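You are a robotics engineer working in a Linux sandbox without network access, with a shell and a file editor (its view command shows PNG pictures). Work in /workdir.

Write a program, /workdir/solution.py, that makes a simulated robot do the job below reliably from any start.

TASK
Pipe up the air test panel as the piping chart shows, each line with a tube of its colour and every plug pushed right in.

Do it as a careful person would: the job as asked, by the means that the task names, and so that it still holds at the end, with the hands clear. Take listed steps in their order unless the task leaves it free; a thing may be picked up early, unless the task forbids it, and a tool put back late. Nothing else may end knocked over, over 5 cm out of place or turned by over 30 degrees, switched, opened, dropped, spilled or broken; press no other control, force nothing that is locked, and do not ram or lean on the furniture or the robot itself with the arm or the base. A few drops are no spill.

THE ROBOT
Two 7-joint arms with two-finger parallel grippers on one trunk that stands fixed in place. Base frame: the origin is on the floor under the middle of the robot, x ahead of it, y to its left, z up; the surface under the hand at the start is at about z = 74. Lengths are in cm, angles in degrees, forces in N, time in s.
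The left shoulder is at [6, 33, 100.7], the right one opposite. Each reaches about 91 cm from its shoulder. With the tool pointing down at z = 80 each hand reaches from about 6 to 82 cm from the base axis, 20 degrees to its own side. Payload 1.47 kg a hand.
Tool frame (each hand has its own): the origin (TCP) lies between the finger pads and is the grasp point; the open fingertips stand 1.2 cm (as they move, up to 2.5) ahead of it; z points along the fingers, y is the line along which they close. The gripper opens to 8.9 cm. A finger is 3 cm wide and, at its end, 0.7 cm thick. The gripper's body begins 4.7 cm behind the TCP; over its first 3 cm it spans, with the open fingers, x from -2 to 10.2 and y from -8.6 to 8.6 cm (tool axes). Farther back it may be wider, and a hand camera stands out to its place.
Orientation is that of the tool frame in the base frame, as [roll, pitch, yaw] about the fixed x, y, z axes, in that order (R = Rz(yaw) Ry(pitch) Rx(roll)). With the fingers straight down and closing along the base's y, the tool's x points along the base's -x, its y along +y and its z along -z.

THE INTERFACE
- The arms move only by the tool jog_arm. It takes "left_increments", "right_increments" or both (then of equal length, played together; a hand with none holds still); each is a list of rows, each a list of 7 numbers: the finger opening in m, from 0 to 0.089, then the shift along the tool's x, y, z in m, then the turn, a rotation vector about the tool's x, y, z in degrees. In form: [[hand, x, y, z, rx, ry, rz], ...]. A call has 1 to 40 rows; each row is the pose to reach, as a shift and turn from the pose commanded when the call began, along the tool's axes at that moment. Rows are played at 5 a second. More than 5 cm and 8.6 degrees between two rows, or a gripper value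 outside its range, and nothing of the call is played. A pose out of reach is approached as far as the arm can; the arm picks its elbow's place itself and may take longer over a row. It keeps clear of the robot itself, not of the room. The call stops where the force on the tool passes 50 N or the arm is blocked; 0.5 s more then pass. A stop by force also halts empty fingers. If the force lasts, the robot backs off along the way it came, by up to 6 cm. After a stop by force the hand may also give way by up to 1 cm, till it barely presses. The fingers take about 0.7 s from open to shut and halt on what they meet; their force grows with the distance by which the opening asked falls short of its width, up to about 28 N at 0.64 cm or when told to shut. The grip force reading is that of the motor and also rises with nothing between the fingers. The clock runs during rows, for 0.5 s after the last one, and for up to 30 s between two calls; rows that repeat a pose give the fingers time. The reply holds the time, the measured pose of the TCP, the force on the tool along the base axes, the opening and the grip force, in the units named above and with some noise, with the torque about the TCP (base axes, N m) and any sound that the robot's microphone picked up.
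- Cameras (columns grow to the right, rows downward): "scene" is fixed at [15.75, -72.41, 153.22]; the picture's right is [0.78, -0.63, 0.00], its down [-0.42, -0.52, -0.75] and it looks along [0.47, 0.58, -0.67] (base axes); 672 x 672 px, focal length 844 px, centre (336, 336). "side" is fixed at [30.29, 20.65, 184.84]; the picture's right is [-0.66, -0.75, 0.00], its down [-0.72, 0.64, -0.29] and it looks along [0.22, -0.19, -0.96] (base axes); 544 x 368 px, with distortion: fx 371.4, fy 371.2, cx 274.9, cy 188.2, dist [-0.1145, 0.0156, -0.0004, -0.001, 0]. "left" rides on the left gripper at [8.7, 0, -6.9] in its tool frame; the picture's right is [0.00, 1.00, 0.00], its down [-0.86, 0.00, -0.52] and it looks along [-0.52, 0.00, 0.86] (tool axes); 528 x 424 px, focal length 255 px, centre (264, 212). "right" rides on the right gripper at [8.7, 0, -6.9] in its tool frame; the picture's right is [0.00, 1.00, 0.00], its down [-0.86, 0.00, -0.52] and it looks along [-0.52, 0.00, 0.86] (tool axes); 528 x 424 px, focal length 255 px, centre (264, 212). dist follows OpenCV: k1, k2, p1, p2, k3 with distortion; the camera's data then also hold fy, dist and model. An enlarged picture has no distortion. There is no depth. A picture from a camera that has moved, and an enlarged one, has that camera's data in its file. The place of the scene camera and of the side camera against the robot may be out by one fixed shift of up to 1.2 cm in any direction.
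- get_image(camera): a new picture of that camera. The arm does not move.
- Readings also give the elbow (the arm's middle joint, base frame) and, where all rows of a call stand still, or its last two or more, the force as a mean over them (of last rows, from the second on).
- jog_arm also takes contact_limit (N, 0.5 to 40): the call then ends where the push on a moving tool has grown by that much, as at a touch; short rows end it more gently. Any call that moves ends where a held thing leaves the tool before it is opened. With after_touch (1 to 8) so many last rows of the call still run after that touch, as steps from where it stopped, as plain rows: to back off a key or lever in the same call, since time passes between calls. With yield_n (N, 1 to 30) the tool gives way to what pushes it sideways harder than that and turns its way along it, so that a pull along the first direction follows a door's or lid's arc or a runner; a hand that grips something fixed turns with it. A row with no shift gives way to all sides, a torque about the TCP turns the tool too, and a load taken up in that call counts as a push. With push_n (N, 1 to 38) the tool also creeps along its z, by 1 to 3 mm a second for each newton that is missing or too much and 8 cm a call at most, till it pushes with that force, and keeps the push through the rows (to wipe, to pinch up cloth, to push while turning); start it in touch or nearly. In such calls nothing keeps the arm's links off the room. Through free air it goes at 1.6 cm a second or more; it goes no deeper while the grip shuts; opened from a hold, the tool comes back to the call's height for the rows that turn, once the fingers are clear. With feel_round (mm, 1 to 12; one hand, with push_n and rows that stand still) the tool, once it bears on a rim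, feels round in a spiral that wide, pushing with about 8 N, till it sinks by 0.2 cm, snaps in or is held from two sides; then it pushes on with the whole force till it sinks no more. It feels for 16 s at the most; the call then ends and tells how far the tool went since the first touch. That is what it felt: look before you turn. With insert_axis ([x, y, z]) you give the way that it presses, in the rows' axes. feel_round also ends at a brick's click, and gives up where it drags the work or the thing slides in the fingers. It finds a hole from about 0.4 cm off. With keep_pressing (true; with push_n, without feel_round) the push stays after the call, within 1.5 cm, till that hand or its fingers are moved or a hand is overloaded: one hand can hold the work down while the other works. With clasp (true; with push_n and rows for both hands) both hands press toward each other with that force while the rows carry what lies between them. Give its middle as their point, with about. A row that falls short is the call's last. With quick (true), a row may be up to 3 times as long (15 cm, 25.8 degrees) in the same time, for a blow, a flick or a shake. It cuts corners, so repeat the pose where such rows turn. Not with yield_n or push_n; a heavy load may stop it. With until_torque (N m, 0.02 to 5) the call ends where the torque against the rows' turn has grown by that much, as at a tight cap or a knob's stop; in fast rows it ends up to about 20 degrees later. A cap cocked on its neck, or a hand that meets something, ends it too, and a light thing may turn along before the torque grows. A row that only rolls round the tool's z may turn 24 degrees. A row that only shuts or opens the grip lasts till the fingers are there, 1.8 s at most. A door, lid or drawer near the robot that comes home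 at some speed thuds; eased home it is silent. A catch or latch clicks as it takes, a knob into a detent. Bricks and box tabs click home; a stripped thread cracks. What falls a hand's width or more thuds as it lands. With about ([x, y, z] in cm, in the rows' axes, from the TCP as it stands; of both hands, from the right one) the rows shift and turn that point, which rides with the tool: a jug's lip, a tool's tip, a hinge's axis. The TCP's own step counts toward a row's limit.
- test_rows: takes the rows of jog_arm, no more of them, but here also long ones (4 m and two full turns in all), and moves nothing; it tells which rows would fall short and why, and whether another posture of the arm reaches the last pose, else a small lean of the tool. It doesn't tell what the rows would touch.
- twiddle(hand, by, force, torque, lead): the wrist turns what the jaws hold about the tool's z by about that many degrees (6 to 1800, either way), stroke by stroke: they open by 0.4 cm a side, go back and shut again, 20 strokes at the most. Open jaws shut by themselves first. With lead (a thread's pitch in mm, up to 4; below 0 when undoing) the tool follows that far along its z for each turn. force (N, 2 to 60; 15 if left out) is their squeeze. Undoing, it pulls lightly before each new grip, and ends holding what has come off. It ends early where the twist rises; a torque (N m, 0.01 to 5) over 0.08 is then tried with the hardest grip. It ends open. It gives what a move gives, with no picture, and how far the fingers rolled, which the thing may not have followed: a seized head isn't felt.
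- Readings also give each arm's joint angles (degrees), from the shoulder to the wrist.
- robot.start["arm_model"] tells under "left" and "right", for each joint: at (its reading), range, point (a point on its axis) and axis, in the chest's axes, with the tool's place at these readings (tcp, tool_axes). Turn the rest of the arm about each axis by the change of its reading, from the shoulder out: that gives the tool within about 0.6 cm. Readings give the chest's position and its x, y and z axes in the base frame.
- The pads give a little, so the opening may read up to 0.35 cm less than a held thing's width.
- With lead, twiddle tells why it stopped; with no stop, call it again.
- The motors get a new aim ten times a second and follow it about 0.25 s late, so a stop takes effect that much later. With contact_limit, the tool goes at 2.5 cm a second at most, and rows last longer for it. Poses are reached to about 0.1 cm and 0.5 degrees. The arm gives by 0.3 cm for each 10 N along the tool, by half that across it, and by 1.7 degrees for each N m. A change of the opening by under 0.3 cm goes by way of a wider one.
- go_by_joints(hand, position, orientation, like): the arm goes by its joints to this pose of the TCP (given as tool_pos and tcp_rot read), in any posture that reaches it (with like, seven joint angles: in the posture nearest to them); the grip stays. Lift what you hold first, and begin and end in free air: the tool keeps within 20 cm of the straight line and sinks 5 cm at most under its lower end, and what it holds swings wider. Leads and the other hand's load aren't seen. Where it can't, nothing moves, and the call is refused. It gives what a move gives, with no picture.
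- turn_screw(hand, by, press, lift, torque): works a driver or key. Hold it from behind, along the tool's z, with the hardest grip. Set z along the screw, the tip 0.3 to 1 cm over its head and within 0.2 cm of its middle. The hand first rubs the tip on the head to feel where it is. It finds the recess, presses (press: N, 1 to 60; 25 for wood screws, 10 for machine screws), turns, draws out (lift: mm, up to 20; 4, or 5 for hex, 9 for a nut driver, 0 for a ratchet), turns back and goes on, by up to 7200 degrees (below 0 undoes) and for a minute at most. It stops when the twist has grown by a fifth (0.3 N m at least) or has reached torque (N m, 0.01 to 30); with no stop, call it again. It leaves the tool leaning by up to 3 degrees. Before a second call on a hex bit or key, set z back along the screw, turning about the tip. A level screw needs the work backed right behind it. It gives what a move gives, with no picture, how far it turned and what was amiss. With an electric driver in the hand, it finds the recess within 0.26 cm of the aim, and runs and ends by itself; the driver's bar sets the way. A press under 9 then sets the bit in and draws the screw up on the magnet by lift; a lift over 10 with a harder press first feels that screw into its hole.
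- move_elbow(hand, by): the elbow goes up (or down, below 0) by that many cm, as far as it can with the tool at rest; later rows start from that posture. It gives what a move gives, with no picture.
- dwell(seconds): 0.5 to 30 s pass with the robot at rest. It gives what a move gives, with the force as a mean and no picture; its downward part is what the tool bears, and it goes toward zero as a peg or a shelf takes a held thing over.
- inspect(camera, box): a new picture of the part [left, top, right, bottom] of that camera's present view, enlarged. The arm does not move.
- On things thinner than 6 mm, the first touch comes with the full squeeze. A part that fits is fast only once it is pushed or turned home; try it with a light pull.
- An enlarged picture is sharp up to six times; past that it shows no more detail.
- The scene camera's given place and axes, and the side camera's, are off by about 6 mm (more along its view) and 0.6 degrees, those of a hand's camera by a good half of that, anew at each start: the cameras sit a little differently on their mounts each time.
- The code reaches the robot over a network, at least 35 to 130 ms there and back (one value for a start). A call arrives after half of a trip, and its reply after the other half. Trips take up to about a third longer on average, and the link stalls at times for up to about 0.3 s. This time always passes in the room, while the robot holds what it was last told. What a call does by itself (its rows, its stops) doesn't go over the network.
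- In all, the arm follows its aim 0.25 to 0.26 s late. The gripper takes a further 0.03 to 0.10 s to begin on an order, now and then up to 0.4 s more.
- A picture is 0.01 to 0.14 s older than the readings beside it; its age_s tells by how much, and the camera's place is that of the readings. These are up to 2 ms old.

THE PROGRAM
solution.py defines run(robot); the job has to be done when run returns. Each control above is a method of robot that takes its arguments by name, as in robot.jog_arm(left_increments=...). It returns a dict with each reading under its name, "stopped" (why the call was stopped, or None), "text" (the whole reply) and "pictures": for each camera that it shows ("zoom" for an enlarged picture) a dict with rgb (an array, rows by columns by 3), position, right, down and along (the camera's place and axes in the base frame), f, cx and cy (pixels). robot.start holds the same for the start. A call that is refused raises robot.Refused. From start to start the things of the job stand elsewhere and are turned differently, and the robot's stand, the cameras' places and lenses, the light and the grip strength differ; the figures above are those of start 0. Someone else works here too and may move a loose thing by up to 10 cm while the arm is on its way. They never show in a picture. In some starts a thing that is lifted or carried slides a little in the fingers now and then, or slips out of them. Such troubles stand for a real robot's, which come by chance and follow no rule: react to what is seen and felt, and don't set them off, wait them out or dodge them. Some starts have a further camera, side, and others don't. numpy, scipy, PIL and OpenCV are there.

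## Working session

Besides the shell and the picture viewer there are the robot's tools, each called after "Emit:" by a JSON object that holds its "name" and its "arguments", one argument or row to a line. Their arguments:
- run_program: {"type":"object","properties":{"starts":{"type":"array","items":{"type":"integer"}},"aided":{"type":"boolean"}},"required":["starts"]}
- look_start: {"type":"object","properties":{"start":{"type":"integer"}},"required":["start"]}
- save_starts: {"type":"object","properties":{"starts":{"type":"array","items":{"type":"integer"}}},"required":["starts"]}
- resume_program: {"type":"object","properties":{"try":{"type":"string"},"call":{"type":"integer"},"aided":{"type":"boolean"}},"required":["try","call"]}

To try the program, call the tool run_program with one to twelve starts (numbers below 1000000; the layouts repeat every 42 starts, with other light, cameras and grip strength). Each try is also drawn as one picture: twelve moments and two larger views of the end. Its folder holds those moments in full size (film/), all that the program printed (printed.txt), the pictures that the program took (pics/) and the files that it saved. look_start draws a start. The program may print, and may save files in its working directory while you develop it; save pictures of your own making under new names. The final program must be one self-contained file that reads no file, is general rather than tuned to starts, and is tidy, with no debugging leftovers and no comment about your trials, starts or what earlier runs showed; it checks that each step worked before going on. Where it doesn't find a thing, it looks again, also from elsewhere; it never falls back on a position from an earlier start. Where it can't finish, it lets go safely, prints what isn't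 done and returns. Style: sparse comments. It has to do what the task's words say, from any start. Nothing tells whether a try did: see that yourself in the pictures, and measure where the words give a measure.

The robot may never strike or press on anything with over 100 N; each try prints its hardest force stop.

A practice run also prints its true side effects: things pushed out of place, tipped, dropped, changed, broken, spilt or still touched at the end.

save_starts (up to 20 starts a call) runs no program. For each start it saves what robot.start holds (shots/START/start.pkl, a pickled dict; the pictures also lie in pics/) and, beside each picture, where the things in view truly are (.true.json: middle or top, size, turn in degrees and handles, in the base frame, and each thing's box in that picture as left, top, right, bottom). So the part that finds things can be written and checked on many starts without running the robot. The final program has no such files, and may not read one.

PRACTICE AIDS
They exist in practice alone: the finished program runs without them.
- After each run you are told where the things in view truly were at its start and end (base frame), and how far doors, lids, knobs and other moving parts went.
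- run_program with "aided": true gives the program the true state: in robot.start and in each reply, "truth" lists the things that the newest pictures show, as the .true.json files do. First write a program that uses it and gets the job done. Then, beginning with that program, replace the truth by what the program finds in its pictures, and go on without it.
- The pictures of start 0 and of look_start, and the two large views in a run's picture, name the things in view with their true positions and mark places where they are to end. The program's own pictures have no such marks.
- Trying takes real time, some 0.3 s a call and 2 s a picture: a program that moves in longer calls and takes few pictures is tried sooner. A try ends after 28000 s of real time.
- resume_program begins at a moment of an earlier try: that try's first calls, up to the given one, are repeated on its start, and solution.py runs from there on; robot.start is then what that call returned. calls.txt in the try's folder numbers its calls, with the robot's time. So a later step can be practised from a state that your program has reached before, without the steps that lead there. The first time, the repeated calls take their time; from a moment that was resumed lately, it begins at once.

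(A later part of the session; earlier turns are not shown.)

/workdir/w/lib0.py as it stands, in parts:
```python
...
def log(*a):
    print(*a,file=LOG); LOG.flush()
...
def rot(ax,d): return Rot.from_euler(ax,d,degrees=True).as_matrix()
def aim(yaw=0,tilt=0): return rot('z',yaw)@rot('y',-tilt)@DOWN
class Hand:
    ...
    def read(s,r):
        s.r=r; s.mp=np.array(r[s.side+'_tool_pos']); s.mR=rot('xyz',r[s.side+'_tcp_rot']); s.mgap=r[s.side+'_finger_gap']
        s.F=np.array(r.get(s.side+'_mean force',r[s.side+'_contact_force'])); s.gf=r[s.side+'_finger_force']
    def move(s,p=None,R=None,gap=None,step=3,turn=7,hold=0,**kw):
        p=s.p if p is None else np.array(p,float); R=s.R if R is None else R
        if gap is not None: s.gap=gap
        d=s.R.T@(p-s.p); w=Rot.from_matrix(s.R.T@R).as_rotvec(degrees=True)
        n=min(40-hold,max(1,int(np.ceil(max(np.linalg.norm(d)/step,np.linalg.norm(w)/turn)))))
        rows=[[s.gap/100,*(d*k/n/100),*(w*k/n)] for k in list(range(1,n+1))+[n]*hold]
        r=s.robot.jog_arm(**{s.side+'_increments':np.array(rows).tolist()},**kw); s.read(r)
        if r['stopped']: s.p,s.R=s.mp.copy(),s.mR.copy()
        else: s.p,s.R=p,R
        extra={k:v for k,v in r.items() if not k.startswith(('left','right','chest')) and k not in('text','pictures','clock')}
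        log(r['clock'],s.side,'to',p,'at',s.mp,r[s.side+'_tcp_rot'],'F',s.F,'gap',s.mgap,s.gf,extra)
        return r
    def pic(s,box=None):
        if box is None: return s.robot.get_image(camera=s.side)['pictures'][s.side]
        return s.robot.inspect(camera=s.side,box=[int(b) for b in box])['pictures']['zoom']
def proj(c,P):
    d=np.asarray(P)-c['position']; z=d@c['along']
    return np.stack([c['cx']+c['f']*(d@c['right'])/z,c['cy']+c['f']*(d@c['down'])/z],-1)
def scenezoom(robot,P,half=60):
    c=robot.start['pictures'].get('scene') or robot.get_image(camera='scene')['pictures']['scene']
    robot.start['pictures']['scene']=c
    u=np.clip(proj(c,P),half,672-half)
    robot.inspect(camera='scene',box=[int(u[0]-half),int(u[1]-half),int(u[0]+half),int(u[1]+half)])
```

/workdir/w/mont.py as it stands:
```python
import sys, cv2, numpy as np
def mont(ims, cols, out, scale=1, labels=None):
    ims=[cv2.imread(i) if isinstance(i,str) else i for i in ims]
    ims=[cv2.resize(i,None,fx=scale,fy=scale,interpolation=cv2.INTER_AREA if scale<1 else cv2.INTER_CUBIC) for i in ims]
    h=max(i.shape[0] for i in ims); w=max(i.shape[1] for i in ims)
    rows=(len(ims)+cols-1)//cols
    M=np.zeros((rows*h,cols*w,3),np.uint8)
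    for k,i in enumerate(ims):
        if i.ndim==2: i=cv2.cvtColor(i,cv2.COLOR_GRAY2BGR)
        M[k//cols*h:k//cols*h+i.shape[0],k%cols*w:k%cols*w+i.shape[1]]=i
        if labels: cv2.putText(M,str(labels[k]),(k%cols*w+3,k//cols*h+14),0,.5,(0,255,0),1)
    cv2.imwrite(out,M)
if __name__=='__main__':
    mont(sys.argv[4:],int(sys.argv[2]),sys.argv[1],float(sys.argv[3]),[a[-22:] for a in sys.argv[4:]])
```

View /workdir/w/a.png

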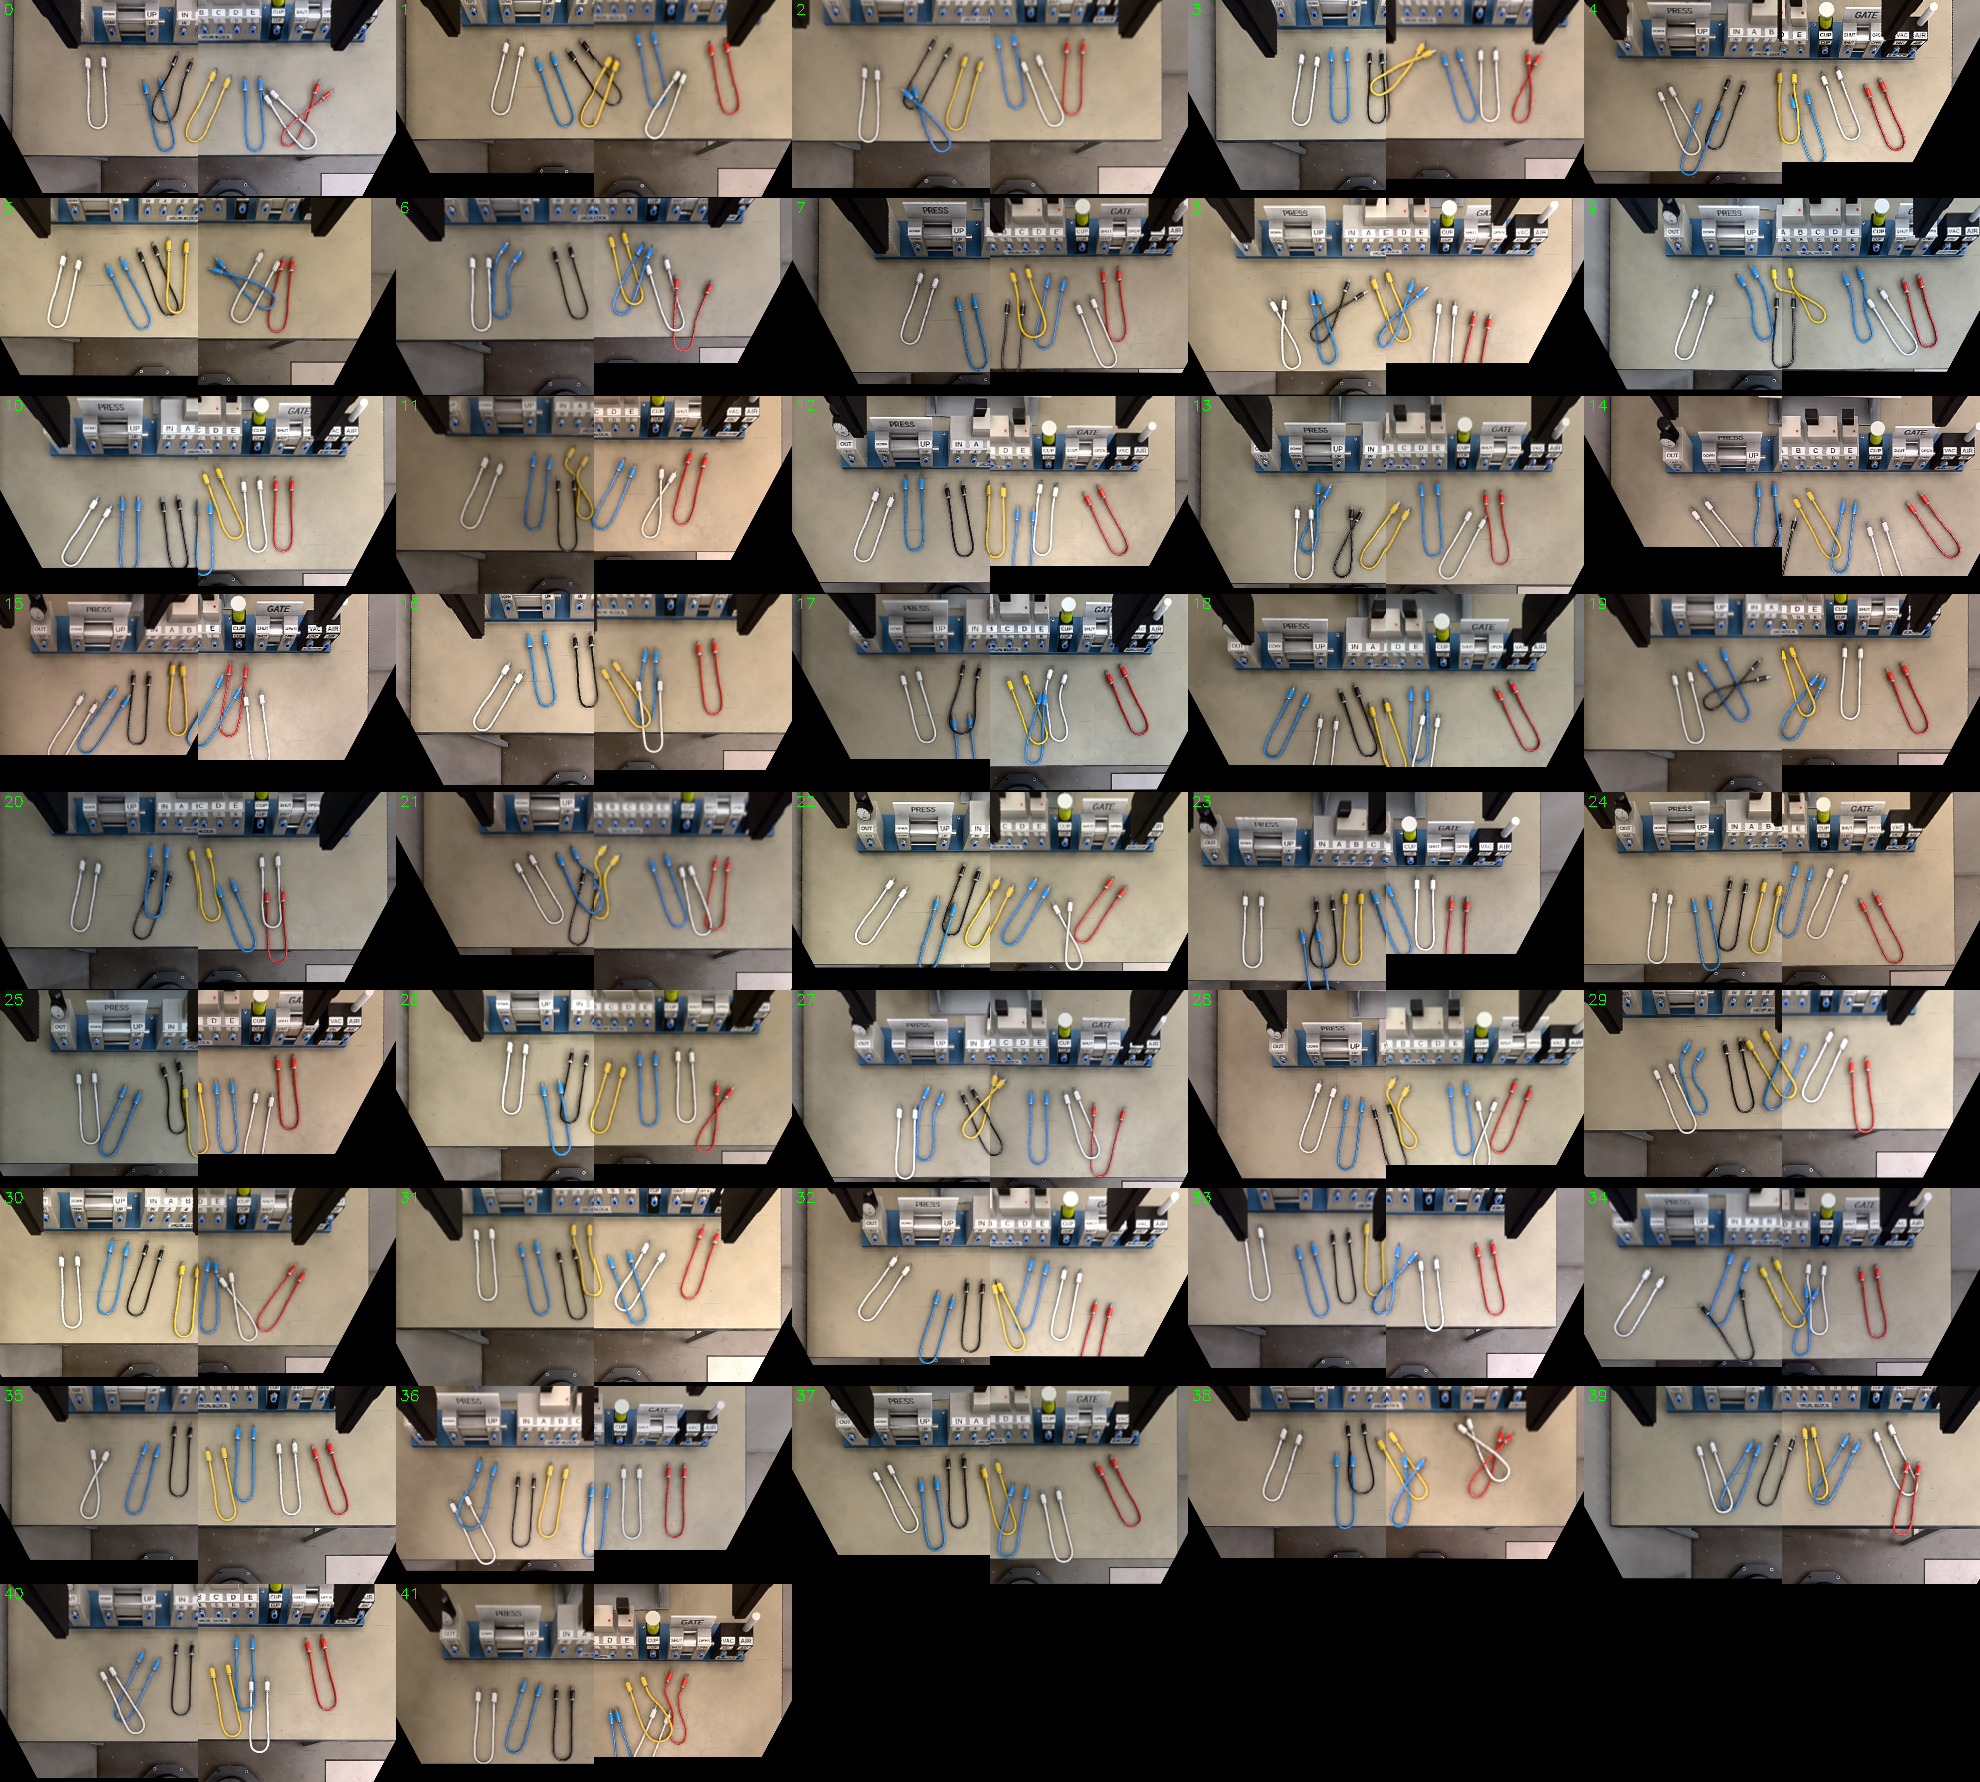

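```bash
cd /workdir; python3 - <<'E'
s=open('w/lib0.py').read()
s=s.replace("s.gf,extra)","s.gf,'el',r[s.side+'_elbow'],'q',r[s.side+'_joint angles'],{k:v for k,v in extra.items() if v is not None})")
s=s.replace("if not k.startswith(('left','right','chest'))","if not k.startswith(('left_','right_','chest','left joints','right joints'))")
s=s.replace("    def pic(","""    def go(s,p=None,R=None,n=1,**kw):
        p=s.p if p is None else np.array(p,float); R=s.R if R is None else R
        for i in range(n):
            s.p,s.R=s.mp.copy(),s.mR.copy(); r=s.move(p,R,**kw)
        return r
    def pic(""")
open('w/lib0.py','w').write(s)
E
cat > w/e.py <<'E'
def run(robot):
    L,R=Hand(robot,'left'),Hand(robot,'right')
    R.go([25,-30,110])
    for tilt,gap in ((0,1.4),(0,3),(15,1.4),(25,1.4)):
        L.go([54,23,79],aim(0,tilt),gap=gap,n=2)
        L.move([54,23,75],step=.15,contact_limit=3); L.move(hold=2)
    L.go([54,23,82],aim(2,15),gap=3)
    L.go([60.7,29.1,82],n=2); L.pic()
    L.move([60.7,29.1,75],step=.2,contact_limit=3); L.move(L.mp+[0,0,.35],hold=2);L.pic()
    L.move(gap=0,hold=3); L.pic(); scenezoom(robot,L.mp)
    L.move(L.p+[-2,0,6]); L.pic(); robot.get_image(camera='scene')
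    L.go([59,14.2,82],aim(0,15)); L.pic(); robot.get_image(camera='scene')
    L.go([61.5,14.2,80.8],n=2); L.pic(); L.pic([198,160,330,266]); scenezoom(robot,L.mp)
E
cat w/lib0.py w/e.py > solution.py
```

```text
(no output)
```

Emit:
{"name": "run_program", "arguments": {
  "starts": [0]
}}

```text
start 0: the program ran to its end; ended at 50 s after 38 calls; force stops 0; side effects: ap white tube1 b is still touched; picture: runs/007_start0/film.png
truly, at the start (base frame, cm): black air tube middle [50.7, 9.3, 75.1]; black plug middle [62.5, 7.4, 74.7], turned -112.0 degrees; black plug middle [60.7, 2.9, 74.7], turned -112.0 degrees; white air tube middle [49.8, 31.2, 74.4]; white plug middle [61.5, 33.9, 74.7], turned -88.0 degrees; white plug middle [61.7, 29.1, 74.7], turned -88.0 degrees; blue air tube middle [42.8, -16.5, 74.4]; blue plug middle [54.5, -13.6, 74.7], turned -88.0 degrees; blue plug middle [54.6, -18.3, 74.7], turned -87.0 degrees; white air tube middle [41.7, -28.6, 74.8]; white plug middle [50.0, -20.3, 74.7], turned -57.0 degrees; white plug middle [51.5, -22.1, 74.7], turned -44.0 degrees; blue air tube middle [43.0, 11.4, 74.4]; blue plug middle [53.9, 16.5, 74.7], turned -77.0 degrees; blue plug middle [55.0, 11.8, 74.7], turned -77.0 degrees; red air tube middle [42.9, -30.6, 74.7]
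truly, at the end (base frame, cm): black air tube middle [50.7, 9.3, 75.0]; black plug middle [62.5, 7.4, 74.7], turned -111.0 degrees; black plug middle [60.7, 3.0, 74.7], turned -112.0 degrees; white air tube middle [49.7, 16.9, 75.7]; white plug middle [58.4, 26.6, 74.7], turned -57.0 degrees; white plug middle [62.5, 14.1, 78.3], turned -91.0 degrees; blue air tube middle [42.8, -16.5, 74.4]; blue plug middle [54.5, -13.6, 74.7], turned -88.0 degrees; blue plug middle [54.6, -18.3, 74.7], turned -87.0 degrees; white air tube middle [41.7, -28.6, 74.8]; white plug middle [50.0, -20.3, 74.7], turned -57.0 degrees; white plug middle [51.5, -22.1, 74.7], turned -44.0 degrees; blue air tube middle [43.0, 11.4, 74.4]; blue plug middle [53.9, 16.5, 74.7], turned -77.0 degrees; blue plug middle [55.0, 11.8, 74.7], turned -77.0 degrees; red air tube middle [42.9, -30.6, 74.7]
```

```bash
cd /workdir; d=$(ls -d runs/* | tail -1); cat $d/log.txt; tail -1 $d/calls.txt; python3 w/mont.py w/a.png 5 0.6 $(ls $d/pics/*.png | grep -v 000_ )
```

```text
1.8 right to [ 25. -30. 110.] at [ 24.95 -29.96 109.73] [179.9, 0.1, 180.0] F [-0.4 -0.1 -0.8] gap 8.88 0.0 el [-6.3, -53.28, 118.95] q [54.1, -62.3, -19.7, 135.7, -18.0, 104.3, -140.0] {}
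4.9 left to [54. 23. 79.] at [54.   22.94 79.03] [-180.0, -0.1, 179.9] F [ 0.6 -0.4 -0.2] gap 1.36 0.0 el [19.96, 27.11, 125.98] q [28.9, 20.6, -17.3, 123.4, 10.0, 37.4, -175.4] {}
5.7 left to [54. 23. 79.] at [54.06 23.1  79.  ] [-179.9, -0.1, 180.0] F [0.4 0.5 0.6] gap 1.36 0.0 el [19.79, 27.29, 126.22] q [28.7, 20.6, -17.3, 123.5, 10.1, 37.3, -175.6] {}
10.1 left to [54. 23. 75.] at [53.95 23.07 76.53] [-180.0, -0.1, 180.0] F [-0.9  0.1  0.2] gap 1.36 0.0 el [21.44, 28.07, 125.82] q [20.7, 23.1, -8.9, 124.0, 6.4, 33.4, -172.9] {'stopped': "stopped in row 19 (left hand): the force on the tool changed by as much as was asked; the commanded pose now lies on the row's line, as far along as the tool got", 'stopped in row 19 (left hand)': "the force on the tool changed by as much as was asked; the commanded pose now lies on the row's line, as far along as the tool got"}
11.3 left to [53.95 23.07 76.53] at [53.97 23.07 76.52] [-180.0, -0.1, 180.0] F [-0.4  -0.28  0.27] gap 1.36 0.1 el [21.44, 28.07, 125.82] q [20.7, 23.1, -8.9, 124.0, 6.4, 33.4, -172.9] {}
12.6 left to [54. 23. 79.] at [53.97 22.97 79.04] [-179.9, 0.2, -180.0] F [-0.7  0.   0.4] gap 2.97 0.1 el [20.13, 28.52, 126.45] q [20.9, 19.7, -9.2, 124.0, 5.2, 36.5, -171.9] {}
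13.3 left to [54. 23. 79.] at [53.97 22.97 79.02] [-179.9, 0.2, -180.0] F [-0.4 -0.1 -0.4] gap 2.97 0.1 el [20.13, 28.52, 126.45] q [20.9, 19.7, -9.2, 124.0, 5.2, 36.5, -171.9] {}
17.5 left to [54. 23. 75.] at [54.12 23.08 76.51] [-179.9, 0.1, -180.0] F [ 0.6 -0.4  0.4] gap 2.97 0.1 el [21.45, 28.12, 125.63] q [20.0, 23.3, -8.3, 123.8, 6.0, 33.1, -172.6] {'stopped': "stopped in row 18 (left hand): the force on the tool changed by as much as was asked; the commanded pose now lies on the row's line, as far along as the tool got", 'stopped in row 18 (left hand)': "the force on the tool changed by as much as was asked; the commanded pose now lies on the row's line, as far along as the tool got"}
18.7 left to [54.12 23.08 76.51] at [54.07 23.01 76.5 ] [-179.9, 0.2, -180.0] F [0.03 0.1  0.14] gap 2.97 0.1 el [21.45, 28.12, 125.63] q [20.0, 23.2, -8.2, 124.0, 6.0, 33.0, -172.5] {}
19.8 left to [54. 23. 79.] at [53.91 23.03 78.98] [179.7, 14.7, 179.9] F [0.5 0.6 0.9] gap 1.35 0.0 el [18.09, 28.64, 127.77] q [25.3, 15.3, -12.6, 137.3, -1.5, 13.5, -165.0] {}
20.6 left to [54. 23. 79.] at [54.13 23.05 79.06] [-179.9, 15.1, -179.9] F [0.  0.8 0.8] gap 1.35 0.1 el [17.97, 28.63, 127.69] q [24.8, 15.3, -12.2, 137.1, -1.0, 13.1, -165.6] {}
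24.6 left to [54. 23. 75.] at [54.07 22.97 76.82] [-179.9, 15.1, -180.0] F [0.3 0.7 1.2] gap 1.35 0.1 el [19.8, 29.07, 126.71] q [18.4, 18.7, -6.4, 137.0, -6.9, 9.7, -160.8] {'stopped': "stopped in row 17 (left hand): the force on the tool changed by as much as was asked; the commanded pose now lies on the row's line, as far along as the tool got", 'stopped in row 17 (left hand)': "the force on the tool changed by as much as was asked; the commanded pose now lies on the row's line, as far along as the tool got"}
25.7 left to [54.07 22.97 76.82] at [54.07 22.97 76.82] [-179.9, 15.1, -180.0] F [ 0.02 -0.27  0.05] gap 1.35 0.1 el [19.8, 29.07, 126.71] q [18.4, 18.7, -6.4, 137.0, -6.9, 9.7, -160.8] {}
26.8 left to [54. 23. 79.] at [54.07 22.97 78.96] [-180.0, 24.7, -180.0] F [-0.1 -0.6  0. ] gap 1.35 0.1 el [17.76, 27.46, 127.36] q [33.4, 16.1, -22.6, 143.6, -16.7, -2.8, -150.3] {}
27.6 left to [54. 23. 79.] at [53.97 23.06 78.98] [179.9, 25.4, 180.0] F [0.1 0.  0.2] gap 1.35 0.1 el [17.69, 27.47, 127.58] q [35.6, 16.3, -25.0, 144.2, -17.2, -4.1, -149.6] {}
31.3 left to [54. 23. 75.] at [53.94 23.03 76.91] [179.9, 25.3, 180.0] F [-0.6 -0.5  0.5] gap 1.35 0.0 el [19.2, 26.6, 126.46] q [34.7, 20.4, -24.1, 143.7, -17.2, -7.6, -148.6] {'stopped': "stopped in row 16 (left hand): the force on the tool changed by as much as was asked; the commanded pose now lies on the row's line, as far along as the tool got", 'stopped in row 16 (left hand)': "the force on the tool changed by as much as was asked; the commanded pose now lies on the row's line, as far along as the tool got"}
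32.5 left to [53.94 23.03 76.91] at [53.95 23.03 76.91] [179.9, 25.4, 180.0] F [ 0.24 -0.02  0.25] gap 1.35 0.1 el [19.2, 26.6, 126.46] q [34.7, 20.4, -24.1, 143.7, -17.2, -7.6, -148.6] {}
33.4 left to [54. 23. 82.] at [53.97 22.9  82.08] [-179.9, 14.9, -178.1] F [-0.8  0.5  0.6] gap 2.95 0.2 el [15.94, 30.1, 128.87] q [17.4, 10.3, -5.1, 136.7, -8.2, 18.8, -158.2] {}
34.8 left to [60.7 29.1 82. ] at [60.8  29.22 81.92] [-179.9, 14.8, -177.8] F [ 0.  -0.3 -0.2] gap 2.95 0.0 el [20.51, 31.17, 126.72] q [7.4, 19.2, -3.2, 124.0, -1.4, 22.1, -172.1] {}
35.5 left to [60.7 29.1 82. ] at [60.67 29.09 82.05] [179.7, 15.3, -177.8] F [-1.1 -0.2  0.1] gap 2.95 0.0 el [20.39, 31.15, 126.55] q [8.2, 18.8, -3.8, 124.6, -2.4, 21.5, -170.9] {}
41.9 left to [60.7 29.1 75. ] at [60.67 29.15 76.81] [179.7, 15.2, -177.8] F [-0.5 -0.8 -0.1] gap 2.91 0.0 el [23.68, 33.03, 124.84] q [-1.4, 26.1, 4.7, 124.4, -14.3, 14.8, -161.9] {'stopped': "stopped in row 29 (left hand): the force on the tool changed by as much as was asked; the commanded pose now lies on the row's line, as far along as the tool got", 'stopped in row 29 (left hand)': "the force on the tool changed by as much as was asked; the commanded pose now lies on the row's line, as far along as the tool got"}
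43.1 left to [60.67 29.15 77.16] at [60.68 29.09 77.11] [179.7, 15.2, -177.8] F [ 0.1  -0.09 -0.06] gap 2.97 0.0 el [23.35, 32.95, 124.8] q [-1.5, 25.7, 4.9, 124.4, -14.2, 15.2, -161.9] {}
44.7 left to [60.67 29.15 77.16] at [60.68 29.09 77.1 ] [179.7, 15.2, -177.8] F [ 0.13 -0.04 -0.07] gap 1.4 28.1 el [23.35, 32.95, 124.8] q [-1.5, 25.7, 4.9, 124.4, -14.2, 15.2, -161.9] {}
46.1 left to [58.67 29.15 83.16] at [58.52 29.15 83.31] [179.7, 15.2, -177.8] F [-0.2 -0.1  0. ] gap 1.4 28.2 el [18.16, 33.21, 127.77] q [-4.7, 14.1, 8.9, 129.0, -10.6, 22.3, -164.9] {}
48.0 left to [59.  14.2 82. ] at [59.05 14.35 81.92] [-179.9, 15.0, -179.9] F [ 0.1 -0.1  0.1] gap 1.4 27.6 el [21.29, 29.44, 125.92] q [10.4, 21.8, 9.8, 119.7, -19.7, 25.8, -144.0] {}
49.0 left to [61.5 14.2 80.8] at [61.41 14.08 80.98] [-179.8, 15.0, -179.9] F [-0.9  0.3  0.2] gap 1.4 28.2 el [23.28, 28.93, 124.74] q [10.2, 26.4, 9.6, 114.4, -20.0, 26.5, -144.7] {}
49.8 left to [61.5 14.2 80.8] at [61.57 14.15 80.66] [-179.8, 15.0, 179.6] F [-0.2  0.   0.4] gap 1.4 27.8 el [23.3, 29.04, 124.47] q [10.0, 27.0, 9.7, 114.1, -20.1, 26.2, -145.3] {}
38 49.9 s inspect
```

View /workdir/w/a.png

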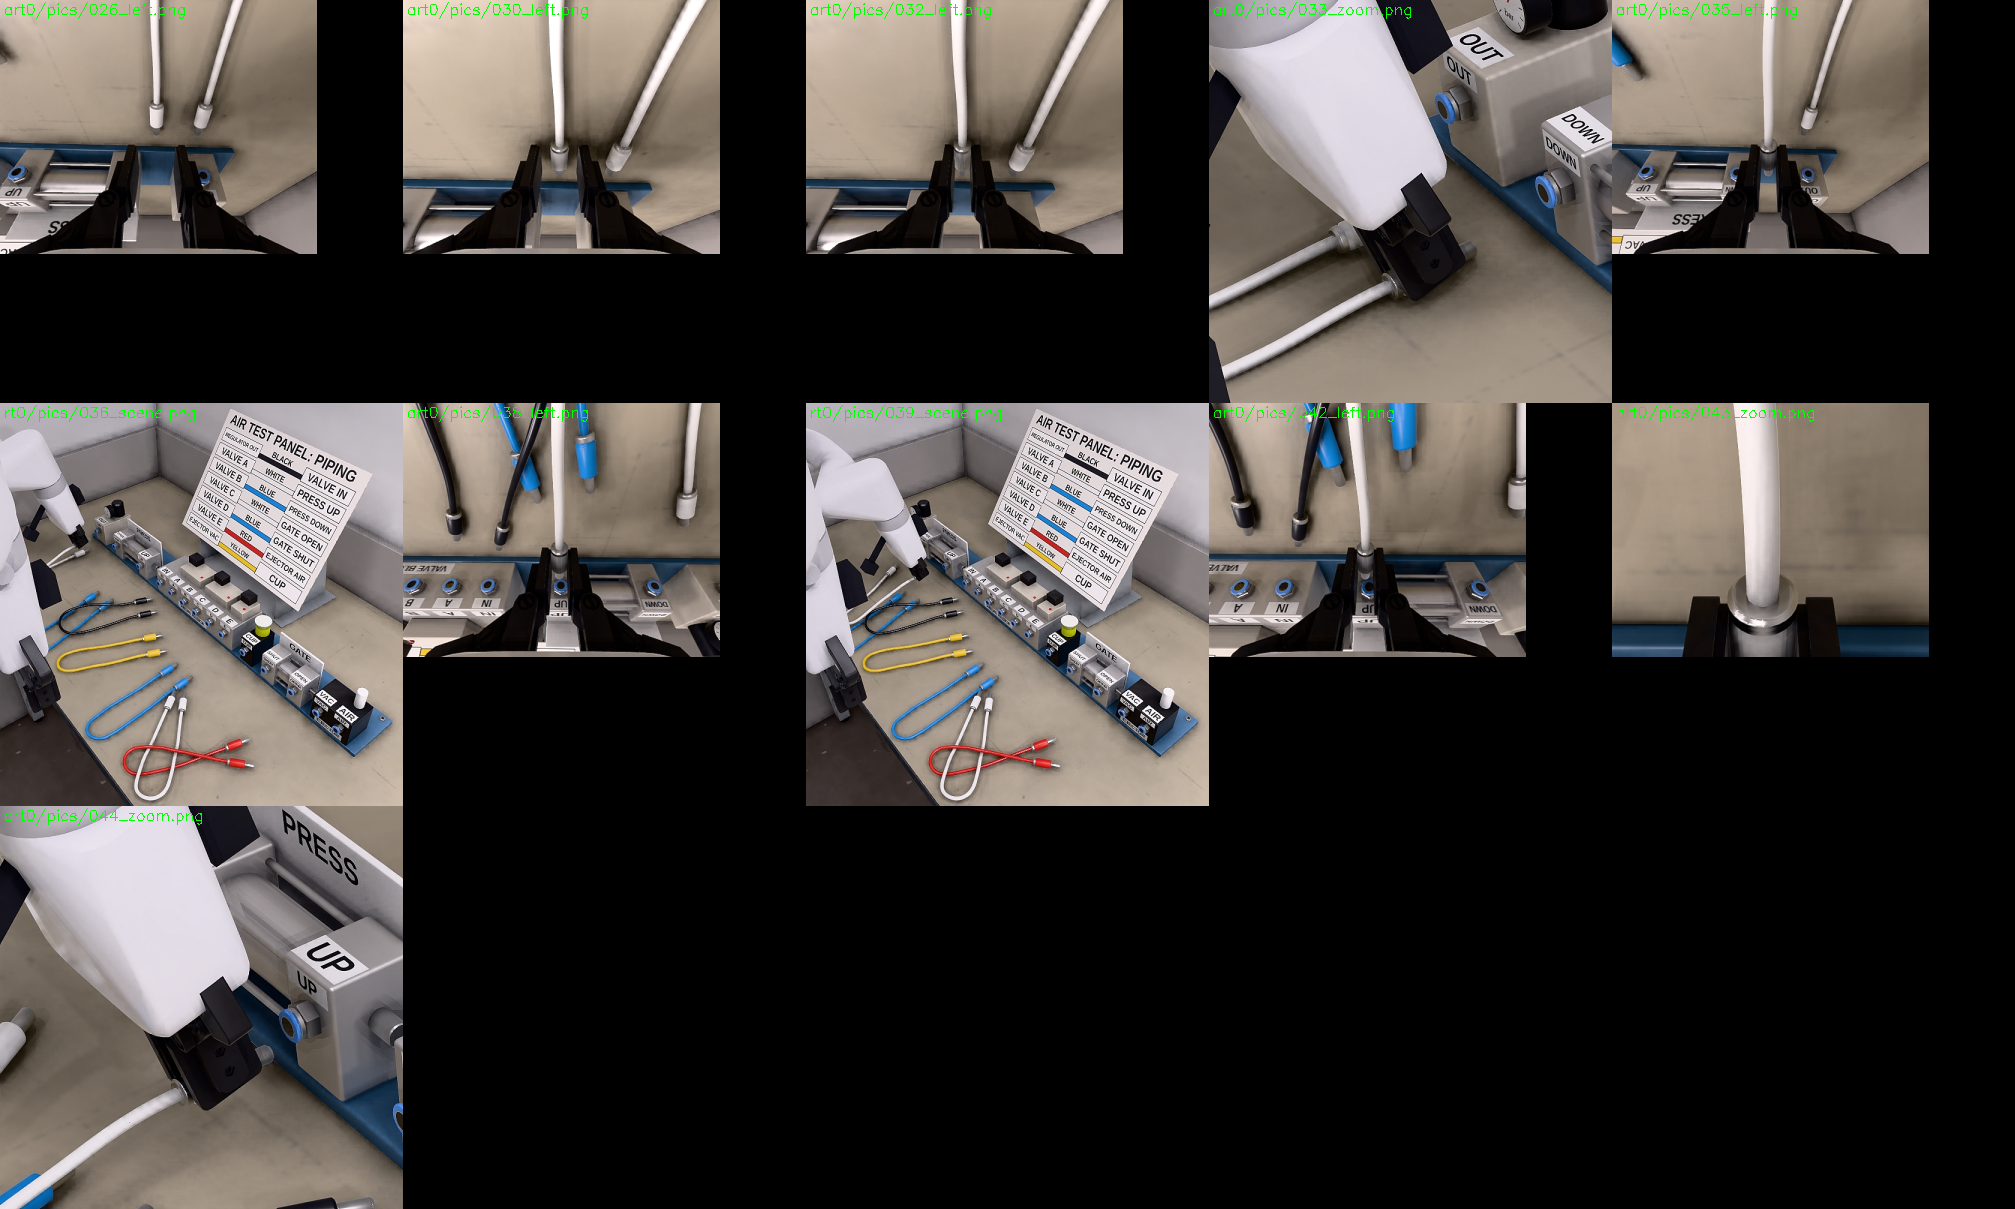

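```bash
cd /workdir; python3 - <<'E'
s=open('w/lib0.py').read()
s=s.replace("{k:v for k,v in extra.items() if v is not None})","{k:str(v)[:200] for k,v in extra.items() if v is not None and not k.startswith('stopped in')})")
s=s.replace("'el',r[s.side+'_elbow'],'q',r[s.side+'_joint angles'],","*(('el',r[s.side+'_elbow'],'q',np.round(r[s.side+'_joint angles']).astype(int)) if np.linalg.norm(d)>3 or np.linalg.norm(w)>5 else ()),")
open('w/lib0.py','w').write(s)
E
cat > w/e.py <<'E'
def tr(robot,L,name):
    r=robot.get_image(camera=L.side)
    T=[t for t in r['truth'] if t['name']==name]; T.sort(key=lambda t:np.linalg.norm(t['centre']-L.mp))
    log('TRUE',[(t['centre'],t['yaw'],t['tilt']) for t in T[:1]])
def run(robot):
    L,R=Hand(robot,'left'),Hand(robot,'right'); L.gap=0
    L.move([62.3,14.2,81.0],step=.2,hold=2); tr(robot,L,'white plug')
    for i in range(14):
        L.move(L.p+[.2,0,0],hold=2)
        if np.linalg.norm(L.F)>35: break
    tr(robot,L,'white plug'); scenezoom(robot,L.mp)
    L.move(L.p+[-.3,0,0],hold=2)
    L.move(L.p+[-.2,0,0],hold=2)
    L.move(L.p+[-.1,0,0],hold=2)
    L.move(gap=2.6,hold=2)
    L.move(L.p+[-3,0,8]); tr(robot,L,'white plug'); scenezoom(robot,[65,14,78.6])
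E
cat w/lib0.py w/e.py > solution.py
```

```text
(no output)
```

Emit:
{"name": "resume_program", "arguments": {
  "try": "007_start0",
  "call": 38,
  "aided": true
}}

```text
start 0: the program ran to its end; ended at 76 s after 26 calls; force stops 0; side effects: none; picture: runs/008_start0/film.png
truly, at the start (base frame, cm): black air tube middle [50.7, 9.3, 75.1]; black plug middle [62.5, 7.4, 74.7], turned -112.0 degrees; black plug middle [60.7, 2.9, 74.7], turned -112.0 degrees; white air tube middle [49.8, 31.2, 74.4]; white plug middle [61.5, 33.9, 74.7], turned -88.0 degrees; white plug middle [61.7, 29.1, 74.7], turned -88.0 degrees; blue air tube middle [42.8, -16.5, 74.4]; blue plug middle [54.5, -13.6, 74.7], turned -88.0 degrees; blue plug middle [54.6, -18.3, 74.7], turned -87.0 degrees; white air tube middle [41.7, -28.6, 74.8]; white plug middle [50.0, -20.3, 74.7], turned -57.0 degrees; white plug middle [51.5, -22.1, 74.7], turned -44.0 degrees; blue air tube middle [43.0, 11.4, 74.4]; blue plug middle [53.9, 16.5, 74.7], turned -77.0 degrees; blue plug middle [55.0, 11.8, 74.7], turned -77.0 degrees; red air tube middle [42.9, -30.6, 74.7]
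truly, at the end (base frame, cm): black air tube middle [50.8, 9.2, 75.0]; black plug middle [62.6, 7.3, 74.7], turned -110.0 degrees; black plug middle [60.7, 3.1, 74.7], turned -111.0 degrees; white air tube middle [50.6, 17.1, 75.1]; white plug middle [59.3, 26.8, 74.7], turned -55.0 degrees; white plug middle [63.3, 16.0, 74.8], turned -79.0 degrees; blue air tube middle [42.8, -16.5, 74.4]; blue plug middle [54.5, -13.6, 74.7], turned -88.0 degrees; blue plug middle [54.6, -18.3, 74.7], turned -87.0 degrees; white air tube middle [41.7, -28.6, 74.8]; white plug middle [50.0, -20.3, 74.7], turned -57.0 degrees; white plug middle [51.5, -22.1, 74.7], turned -44.0 degrees; blue air tube middle [43.0, 11.4, 74.4]; blue plug middle [53.9, 16.5, 74.7], turned -77.0 degrees; blue plug middle [55.0, 11.8, 74.7], turned -77.0 degrees; red air tube middle [42.9, -30.6, 74.7]
```

```bash
cd /workdir; d=$(ls -d runs/* | tail -1); cat $d/log.txt; tail -1 $d/calls.txt; python3 w/mont.py w/a.png 2 0.7 $(ls $d/pics/*zoom.png | tail -2 )
```

```text
51.9 left to [62.3 14.2 81. ] at [62.33 14.24 81.  ] [-179.8, 15.0, 179.6] F [-0.35 -0.25  0.13] gap 1.38 27.8 {'truth': "[{'name': 'black air tube', 'centre': [50.7, 9.3, 75.0], 'corners': [[58.6, 3.9, 74.7], [60.4, 8.2, 74.7], [45.3, 14.1, 75.2], [43.3, 9.4, 74.9]], 'top_z': 75.8}, {'name': 'black plug', 'centre': [62."}
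TRUE [([63.3, 14.2, 78.6], -91.0, 90)]
53.1 left to [62.5 14.2 81. ] at [62.46 14.27 81.  ] [-179.8, 15.0, 179.6] F [ 0.12  0.24 -0.24] gap 1.38 28.0 {'truth': "[{'name': 'black air tube', 'centre': [50.7, 9.3, 75.0], 'corners': [[58.6, 3.9, 74.7], [60.4, 8.2, 74.7], [45.3, 14.1, 75.1], [43.3, 9.4, 74.9]], 'top_z': 75.8}, {'name': 'black plug', 'centre': [62."}
54.3 left to [62.7 14.2 81. ] at [62.72 14.28 81.  ] [-179.8, 15.0, 179.6] F [-0.35 -0.03 -0.57] gap 1.38 28.0 {'truth': "[{'name': 'black air tube', 'centre': [50.7, 9.3, 75.0], 'corners': [[58.6, 3.9, 74.7], [60.4, 8.2, 74.8], [45.3, 14.1, 75.1], [43.3, 9.4, 74.9]], 'top_z': 75.8}, {'name': 'black plug', 'centre': [62."}
55.4 left to [62.9 14.2 81. ] at [62.82 14.29 80.94] [-179.8, 14.9, 179.6] F [-1.82 -0.22 -0.09] gap 1.38 27.8 {'truth': "[{'name': 'black air tube', 'centre': [50.7, 9.3, 75.0], 'corners': [[58.6, 3.9, 74.7], [60.4, 8.2, 74.7], [45.3, 14.1, 75.1], [43.3, 9.4, 74.9]], 'top_z': 75.8}, {'name': 'black plug', 'centre': [62."}
56.6 left to [63.1 14.2 81. ] at [62.83 14.27 80.95] [-179.9, 14.6, 179.6] F [-5.69  0.46 -0.08] gap 1.38 27.6 {'truth': "[{'name': 'black air tube', 'centre': [50.7, 9.3, 75.0], 'corners': [[58.6, 3.9, 74.7], [60.4, 8.2, 74.7], [45.3, 14.1, 75.1], [43.3, 9.4, 74.9]], 'top_z': 75.8}, {'name': 'black plug', 'centre': [62."}
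57.8 left to [63.3 14.2 81. ] at [62.87 14.22 80.9 ] [179.8, 14.4, 179.6] F [-10.44   1.97   1.6 ] gap 1.38 27.7 {'truth': "[{'name': 'black air tube', 'centre': [50.7, 9.3, 75.0], 'corners': [[58.6, 3.9, 74.7], [60.4, 8.2, 74.7], [45.3, 14.1, 75.1], [43.3, 9.4, 74.9]], 'top_z': 75.8}, {'name': 'black plug', 'centre': [62."}
58.9 left to [63.5 14.2 81. ] at [62.88 14.19 80.74] [179.8, 14.1, 179.5] F [-12.97   1.71   1.29] gap 1.38 28.1 {'truth': "[{'name': 'black air tube', 'centre': [50.7, 9.3, 75.0], 'corners': [[58.6, 3.9, 74.7], [60.4, 8.2, 74.7], [45.3, 14.1, 75.1], [43.3, 9.4, 74.9]], 'top_z': 75.8}, {'name': 'black plug', 'centre': [62."}
60.1 left to [63.7 14.2 81. ] at [62.9  14.17 80.7 ] [179.7, 13.8, 179.5] F [-15.19   1.74   1.51] gap 1.38 27.9 {'truth': "[{'name': 'black air tube', 'centre': [50.7, 9.3, 75.0], 'corners': [[58.6, 3.9, 74.7], [60.4, 8.2, 74.7], [45.3, 14.1, 75.1], [43.3, 9.4, 74.9]], 'top_z': 75.8}, {'name': 'black plug', 'centre': [62."}
61.2 left to [63.9 14.2 81. ] at [62.93 14.16 80.6 ] [179.7, 13.5, 179.4] F [-17.69   1.23   0.78] gap 1.38 28.6 {'truth': "[{'name': 'black air tube', 'centre': [50.7, 9.3, 75.0], 'corners': [[58.6, 3.9, 74.7], [60.4, 8.2, 74.7], [45.3, 14.1, 75.1], [43.3, 9.4, 74.9]], 'top_z': 75.8}, {'name': 'black plug', 'centre': [62."}
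62.4 left to [64.1 14.2 81. ] at [62.98 14.14 80.5 ] [179.6, 13.2, 179.4] F [-22.01   2.62   0.75] gap 1.38 27.7 {'truth': "[{'name': 'black air tube', 'centre': [50.7, 9.3, 75.0], 'corners': [[58.6, 3.9, 74.7], [60.4, 8.2, 74.7], [45.3, 14.1, 75.1], [43.3, 9.4, 74.9]], 'top_z': 75.8}, {'name': 'black plug', 'centre': [62."}
63.5 left to [64.3 14.2 81. ] at [63.05 14.14 80.41] [179.6, 13.1, 179.5] F [-23.51   3.32   1.02] gap 1.38 27.5 {'truth': "[{'name': 'black air tube', 'centre': [50.7, 9.3, 75.0], 'corners': [[58.6, 3.9, 74.7], [60.4, 8.2, 74.7], [45.3, 14.1, 75.1], [43.3, 9.4, 74.9]], 'top_z': 75.8}, {'name': 'black plug', 'centre': [62."}
64.7 left to [64.5 14.2 81. ] at [63.1  14.14 80.37] [179.5, 12.9, 179.5] F [-26.48   3.53   1.43] gap 1.38 28.1 {'truth': "[{'name': 'black air tube', 'centre': [50.8, 9.3, 75.0], 'corners': [[58.6, 3.9, 74.7], [60.4, 8.2, 74.8], [45.3, 14.1, 74.7], [43.3, 9.4, 74.9]], 'top_z': 75.7}, {'name': 'black plug', 'centre': [62."}
65.9 left to [64.7 14.2 81. ] at [63.19 14.16 80.24] [179.5, 12.8, 179.4] F [-28.04   3.84   1.91] gap 1.38 27.8 {'truth': "[{'name': 'black air tube', 'centre': [50.8, 9.3, 74.9], 'corners': [[58.6, 3.9, 74.7], [60.4, 8.2, 74.8], [45.3, 14.0, 74.7], [43.3, 9.4, 74.9]], 'top_z': 75.7}, {'name': 'black plug', 'centre': [62."}
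67.0 left to [64.9 14.2 81. ] at [63.34 14.16 80.15] [179.5, 12.6, 179.3] F [-28.98   3.16   1.04] gap 1.38 27.8 {'truth': "[{'name': 'black air tube', 'centre': [50.8, 9.3, 74.9], 'corners': [[58.6, 3.9, 74.7], [60.4, 8.2, 74.8], [45.4, 14.0, 74.7], [43.3, 9.4, 74.9]], 'top_z': 75.7}, {'name': 'black plug', 'centre': [62."}
68.2 left to [65.1 14.2 81. ] at [63.56 14.11 79.99] [179.5, 12.6, 179.3] F [-28.27   2.75  -1.2 ] gap 1.38 27.8 {'truth': "[{'name': 'black air tube', 'centre': [50.8, 9.3, 74.9], 'corners': [[58.6, 3.9, 74.7], [60.4, 8.2, 74.8], [45.4, 14.0, 74.6], [43.3, 9.4, 74.9]], 'top_z': 75.7}, {'name': 'black plug', 'centre': [62."}
TRUE [([63.9, 14.1, 77.9], -91.0, 105)]
69.5 left to [64.8 14.2 81. ] at [63.55 14.11 80.04] [179.6, 12.9, 179.3] F [-22.57   1.89  -3.25] gap 1.38 27.9 {'truth': "[{'name': 'black air tube', 'centre': [50.8, 9.2, 74.9], 'corners': [[58.6, 3.9, 74.7], [60.4, 8.2, 74.8], [45.4, 14.0, 74.6], [43.3, 9.4, 74.9]], 'top_z': 75.7}, {'name': 'black plug', 'centre': [62."}
70.7 left to [64.6 14.2 81. ] at [63.51 14.11 80.08] [179.7, 13.2, 179.3] F [-17.82   1.24  -3.77] gap 1.38 27.5 {'truth': "[{'name': 'black air tube', 'centre': [50.8, 9.2, 74.9], 'corners': [[58.6, 3.9, 74.7], [60.4, 8.2, 74.8], [45.4, 14.0, 74.6], [43.3, 9.4, 74.9]], 'top_z': 75.7}, {'name': 'black plug', 'centre': [62."}
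71.9 left to [64.5 14.2 81. ] at [63.51 14.11 80.13] [179.7, 13.3, 179.4] F [-17.45   1.52  -2.97] gap 1.38 28.1 {'truth': "[{'name': 'black air tube', 'centre': [50.8, 9.2, 74.9], 'corners': [[58.6, 3.9, 74.7], [60.4, 8.2, 74.8], [45.4, 14.0, 74.6], [43.3, 9.4, 74.9]], 'top_z': 75.7}, {'name': 'black plug', 'centre': [62."}
74.1 left to [64.5 14.2 81. ] at [63.48 14.12 80.17] [179.7, 13.3, 179.4] F [-0.06 -0.12 -0.07] gap 2.64 0.0 {'truth': "[{'name': 'black air tube', 'centre': [50.8, 9.2, 75.0], 'corners': [[58.6, 3.9, 74.7], [60.4, 8.1, 74.8], [45.3, 14.0, 74.8], [43.3, 9.4, 74.9]], 'top_z': 75.7}, {'name': 'black plug', 'centre': [62."}
75.4 left to [61.5 14.2 89. ] at [61.58 14.32 88.92] [179.8, 15.1, 179.4] F [ 0.4 -0.4  0.1] gap 2.64 0.1 el [19.9, 30.23, 127.01] q [   7   18   14  112  -16   37 -150] {'truth': "[{'name': 'black air tube', 'centre': [50.8, 9.2, 75.0], 'corners': [[58.6, 3.9, 74.7], [60.4, 8.1, 74.8], [45.3, 14.0, 74.8], [43.3, 9.4, 74.9]], 'top_z': 75.7}, {'name': 'black plug', 'centre': [62."}
TRUE [([63.3, 16.0, 74.8], -79.0, 84)]
64 75.5 s inspect
```

View /workdir/w/a.png

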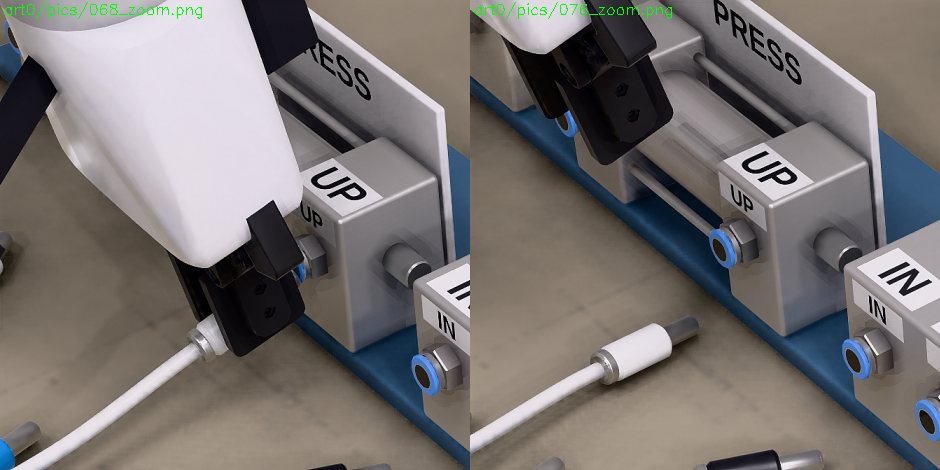

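```bash
cd /workdir; sed -i "s/k not in('text','pictures','clock')/k not in('text','pictures','clock','truth')/" w/lib0.py
cat >> w/lib0.py <<'E'
def flip(yaw=0,tilt=0): return aim(yaw,tilt)@rot('z',180)
def camof(h):
    return dict(position=h.mp+h.mR@[8.7,0,-6.9],right=h.mR[:,1],down=h.mR@[-.856,0,-.517],along=h.mR@[-.517,0,.856],f=255.1,cx=264,cy=212)
def zoom(h,P,k):
    u=proj(camof(h),P); w=np.array([264,212])/k; u=np.clip(u,w,np.array([528,424])-w)
    return h.pic([*(u-w),*(u+w)])
E
cat > w/e.py <<'E'
def run(robot):
    L,R=Hand(robot,'left'),Hand(robot,'right')
    R.go([42,-33,105])
    for h,s in ((L,1),(R,-1)):
        P=np.array([66.3,-1 if s>0 else -10,78.6])
        for d,t in (([-10,6,10],25),([-8,10,14],0),([-12,4,5],35)):
            h.go(P+np.array(d)*[1,s,1],aim(0,t),hold=2); h.pic(); zoom(h,P,2.2)
        h.go(P+[-10,28*s,10],aim(0,20),hold=2); h.pic(); zoom(h,P+[0,27*s,0],2)
        h.go([48,20*s,98],aim(90*s,0)); h.go([48,20*s,98],aim(179*s,0))
        for d,t,y in (([-12,27,8],50,0),([-12,4,8],50,0),([-10,6,6],65,-20),([-12,10,10],30,0)):
            h.go(P+np.array(d)*[1,s,1],flip(y*s,t),hold=2); h.pic(); zoom(h,P+[0,27*s*(d[1]>20),0],1.8)
        for p,y in (([45,30,80],-70),([45,30,80],70),([38,20,80],0),([38,20,80],-70),([50,0,80],-70),([50,0,80],70),([56,36,80],-60),([56,36,80],0)):
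            h.go(np.array(p)*[1,s,1],flip(y*s,15),gap=3)
        h.go([42,33*s,100],flip(0,25),gap=8.9); h.pic()
E
cat w/lib0.py w/e.py > solution.py
```

```text
(no output)
```

Emit:
{"name": "run_program", "arguments": {
  "starts": [0]
}}

```text
start 0: the program ran to its end; ended at 113 s after 73 calls; force stops 0; side effects: none; picture: runs/009_start0/film.png
truly, at the start (base frame, cm): black air tube middle [50.7, 9.3, 75.1]; black plug middle [62.5, 7.4, 74.7], turned -112.0 degrees; black plug middle [60.7, 2.9, 74.7], turned -112.0 degrees; white air tube middle [49.8, 31.2, 74.4]; white plug middle [61.5, 33.9, 74.7], turned -88.0 degrees; white plug middle [61.7, 29.1, 74.7], turned -88.0 degrees; blue air tube middle [42.8, -16.5, 74.4]; blue plug middle [54.5, -13.6, 74.7], turned -88.0 degrees; blue plug middle [54.6, -18.3, 74.7], turned -87.0 degrees; white air tube middle [41.7, -28.6, 74.8]; white plug middle [50.0, -20.3, 74.7], turned -57.0 degrees; white plug middle [51.5, -22.1, 74.7], turned -44.0 degrees; blue air tube middle [43.0, 11.4, 74.4]; blue plug middle [53.9, 16.5, 74.7], turned -77.0 degrees; blue plug middle [55.0, 11.8, 74.7], turned -77.0 degrees; red air tube middle [42.9, -30.6, 74.7]
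truly, at the end (base frame, cm): black air tube middle [50.7, 9.3, 75.1]; black plug middle [62.5, 7.4, 74.7], turned -112.0 degrees; black plug middle [60.7, 2.9, 74.7], turned -112.0 degrees; white air tube middle [49.8, 31.2, 74.4]; white plug middle [61.5, 33.9, 74.7], turned -88.0 degrees; white plug middle [61.7, 29.1, 74.7], turned -88.0 degrees; blue air tube middle [42.8, -16.5, 74.4]; blue plug middle [54.5, -13.6, 74.7], turned -88.0 degrees; blue plug middle [54.6, -18.3, 74.7], turned -87.0 degrees; white air tube middle [41.7, -28.6, 74.8]; white plug middle [50.0, -20.3, 74.7], turned -57.0 degrees; white plug middle [51.5, -22.1, 74.7], turned -44.0 degrees; blue air tube middle [43.0, 11.4, 74.4]; blue plug middle [53.9, 16.5, 74.7], turned -77.0 degrees; blue plug middle [55.0, 11.8, 74.7], turned -77.0 degrees; red air tube middle [42.9, -30.6, 74.7]
```

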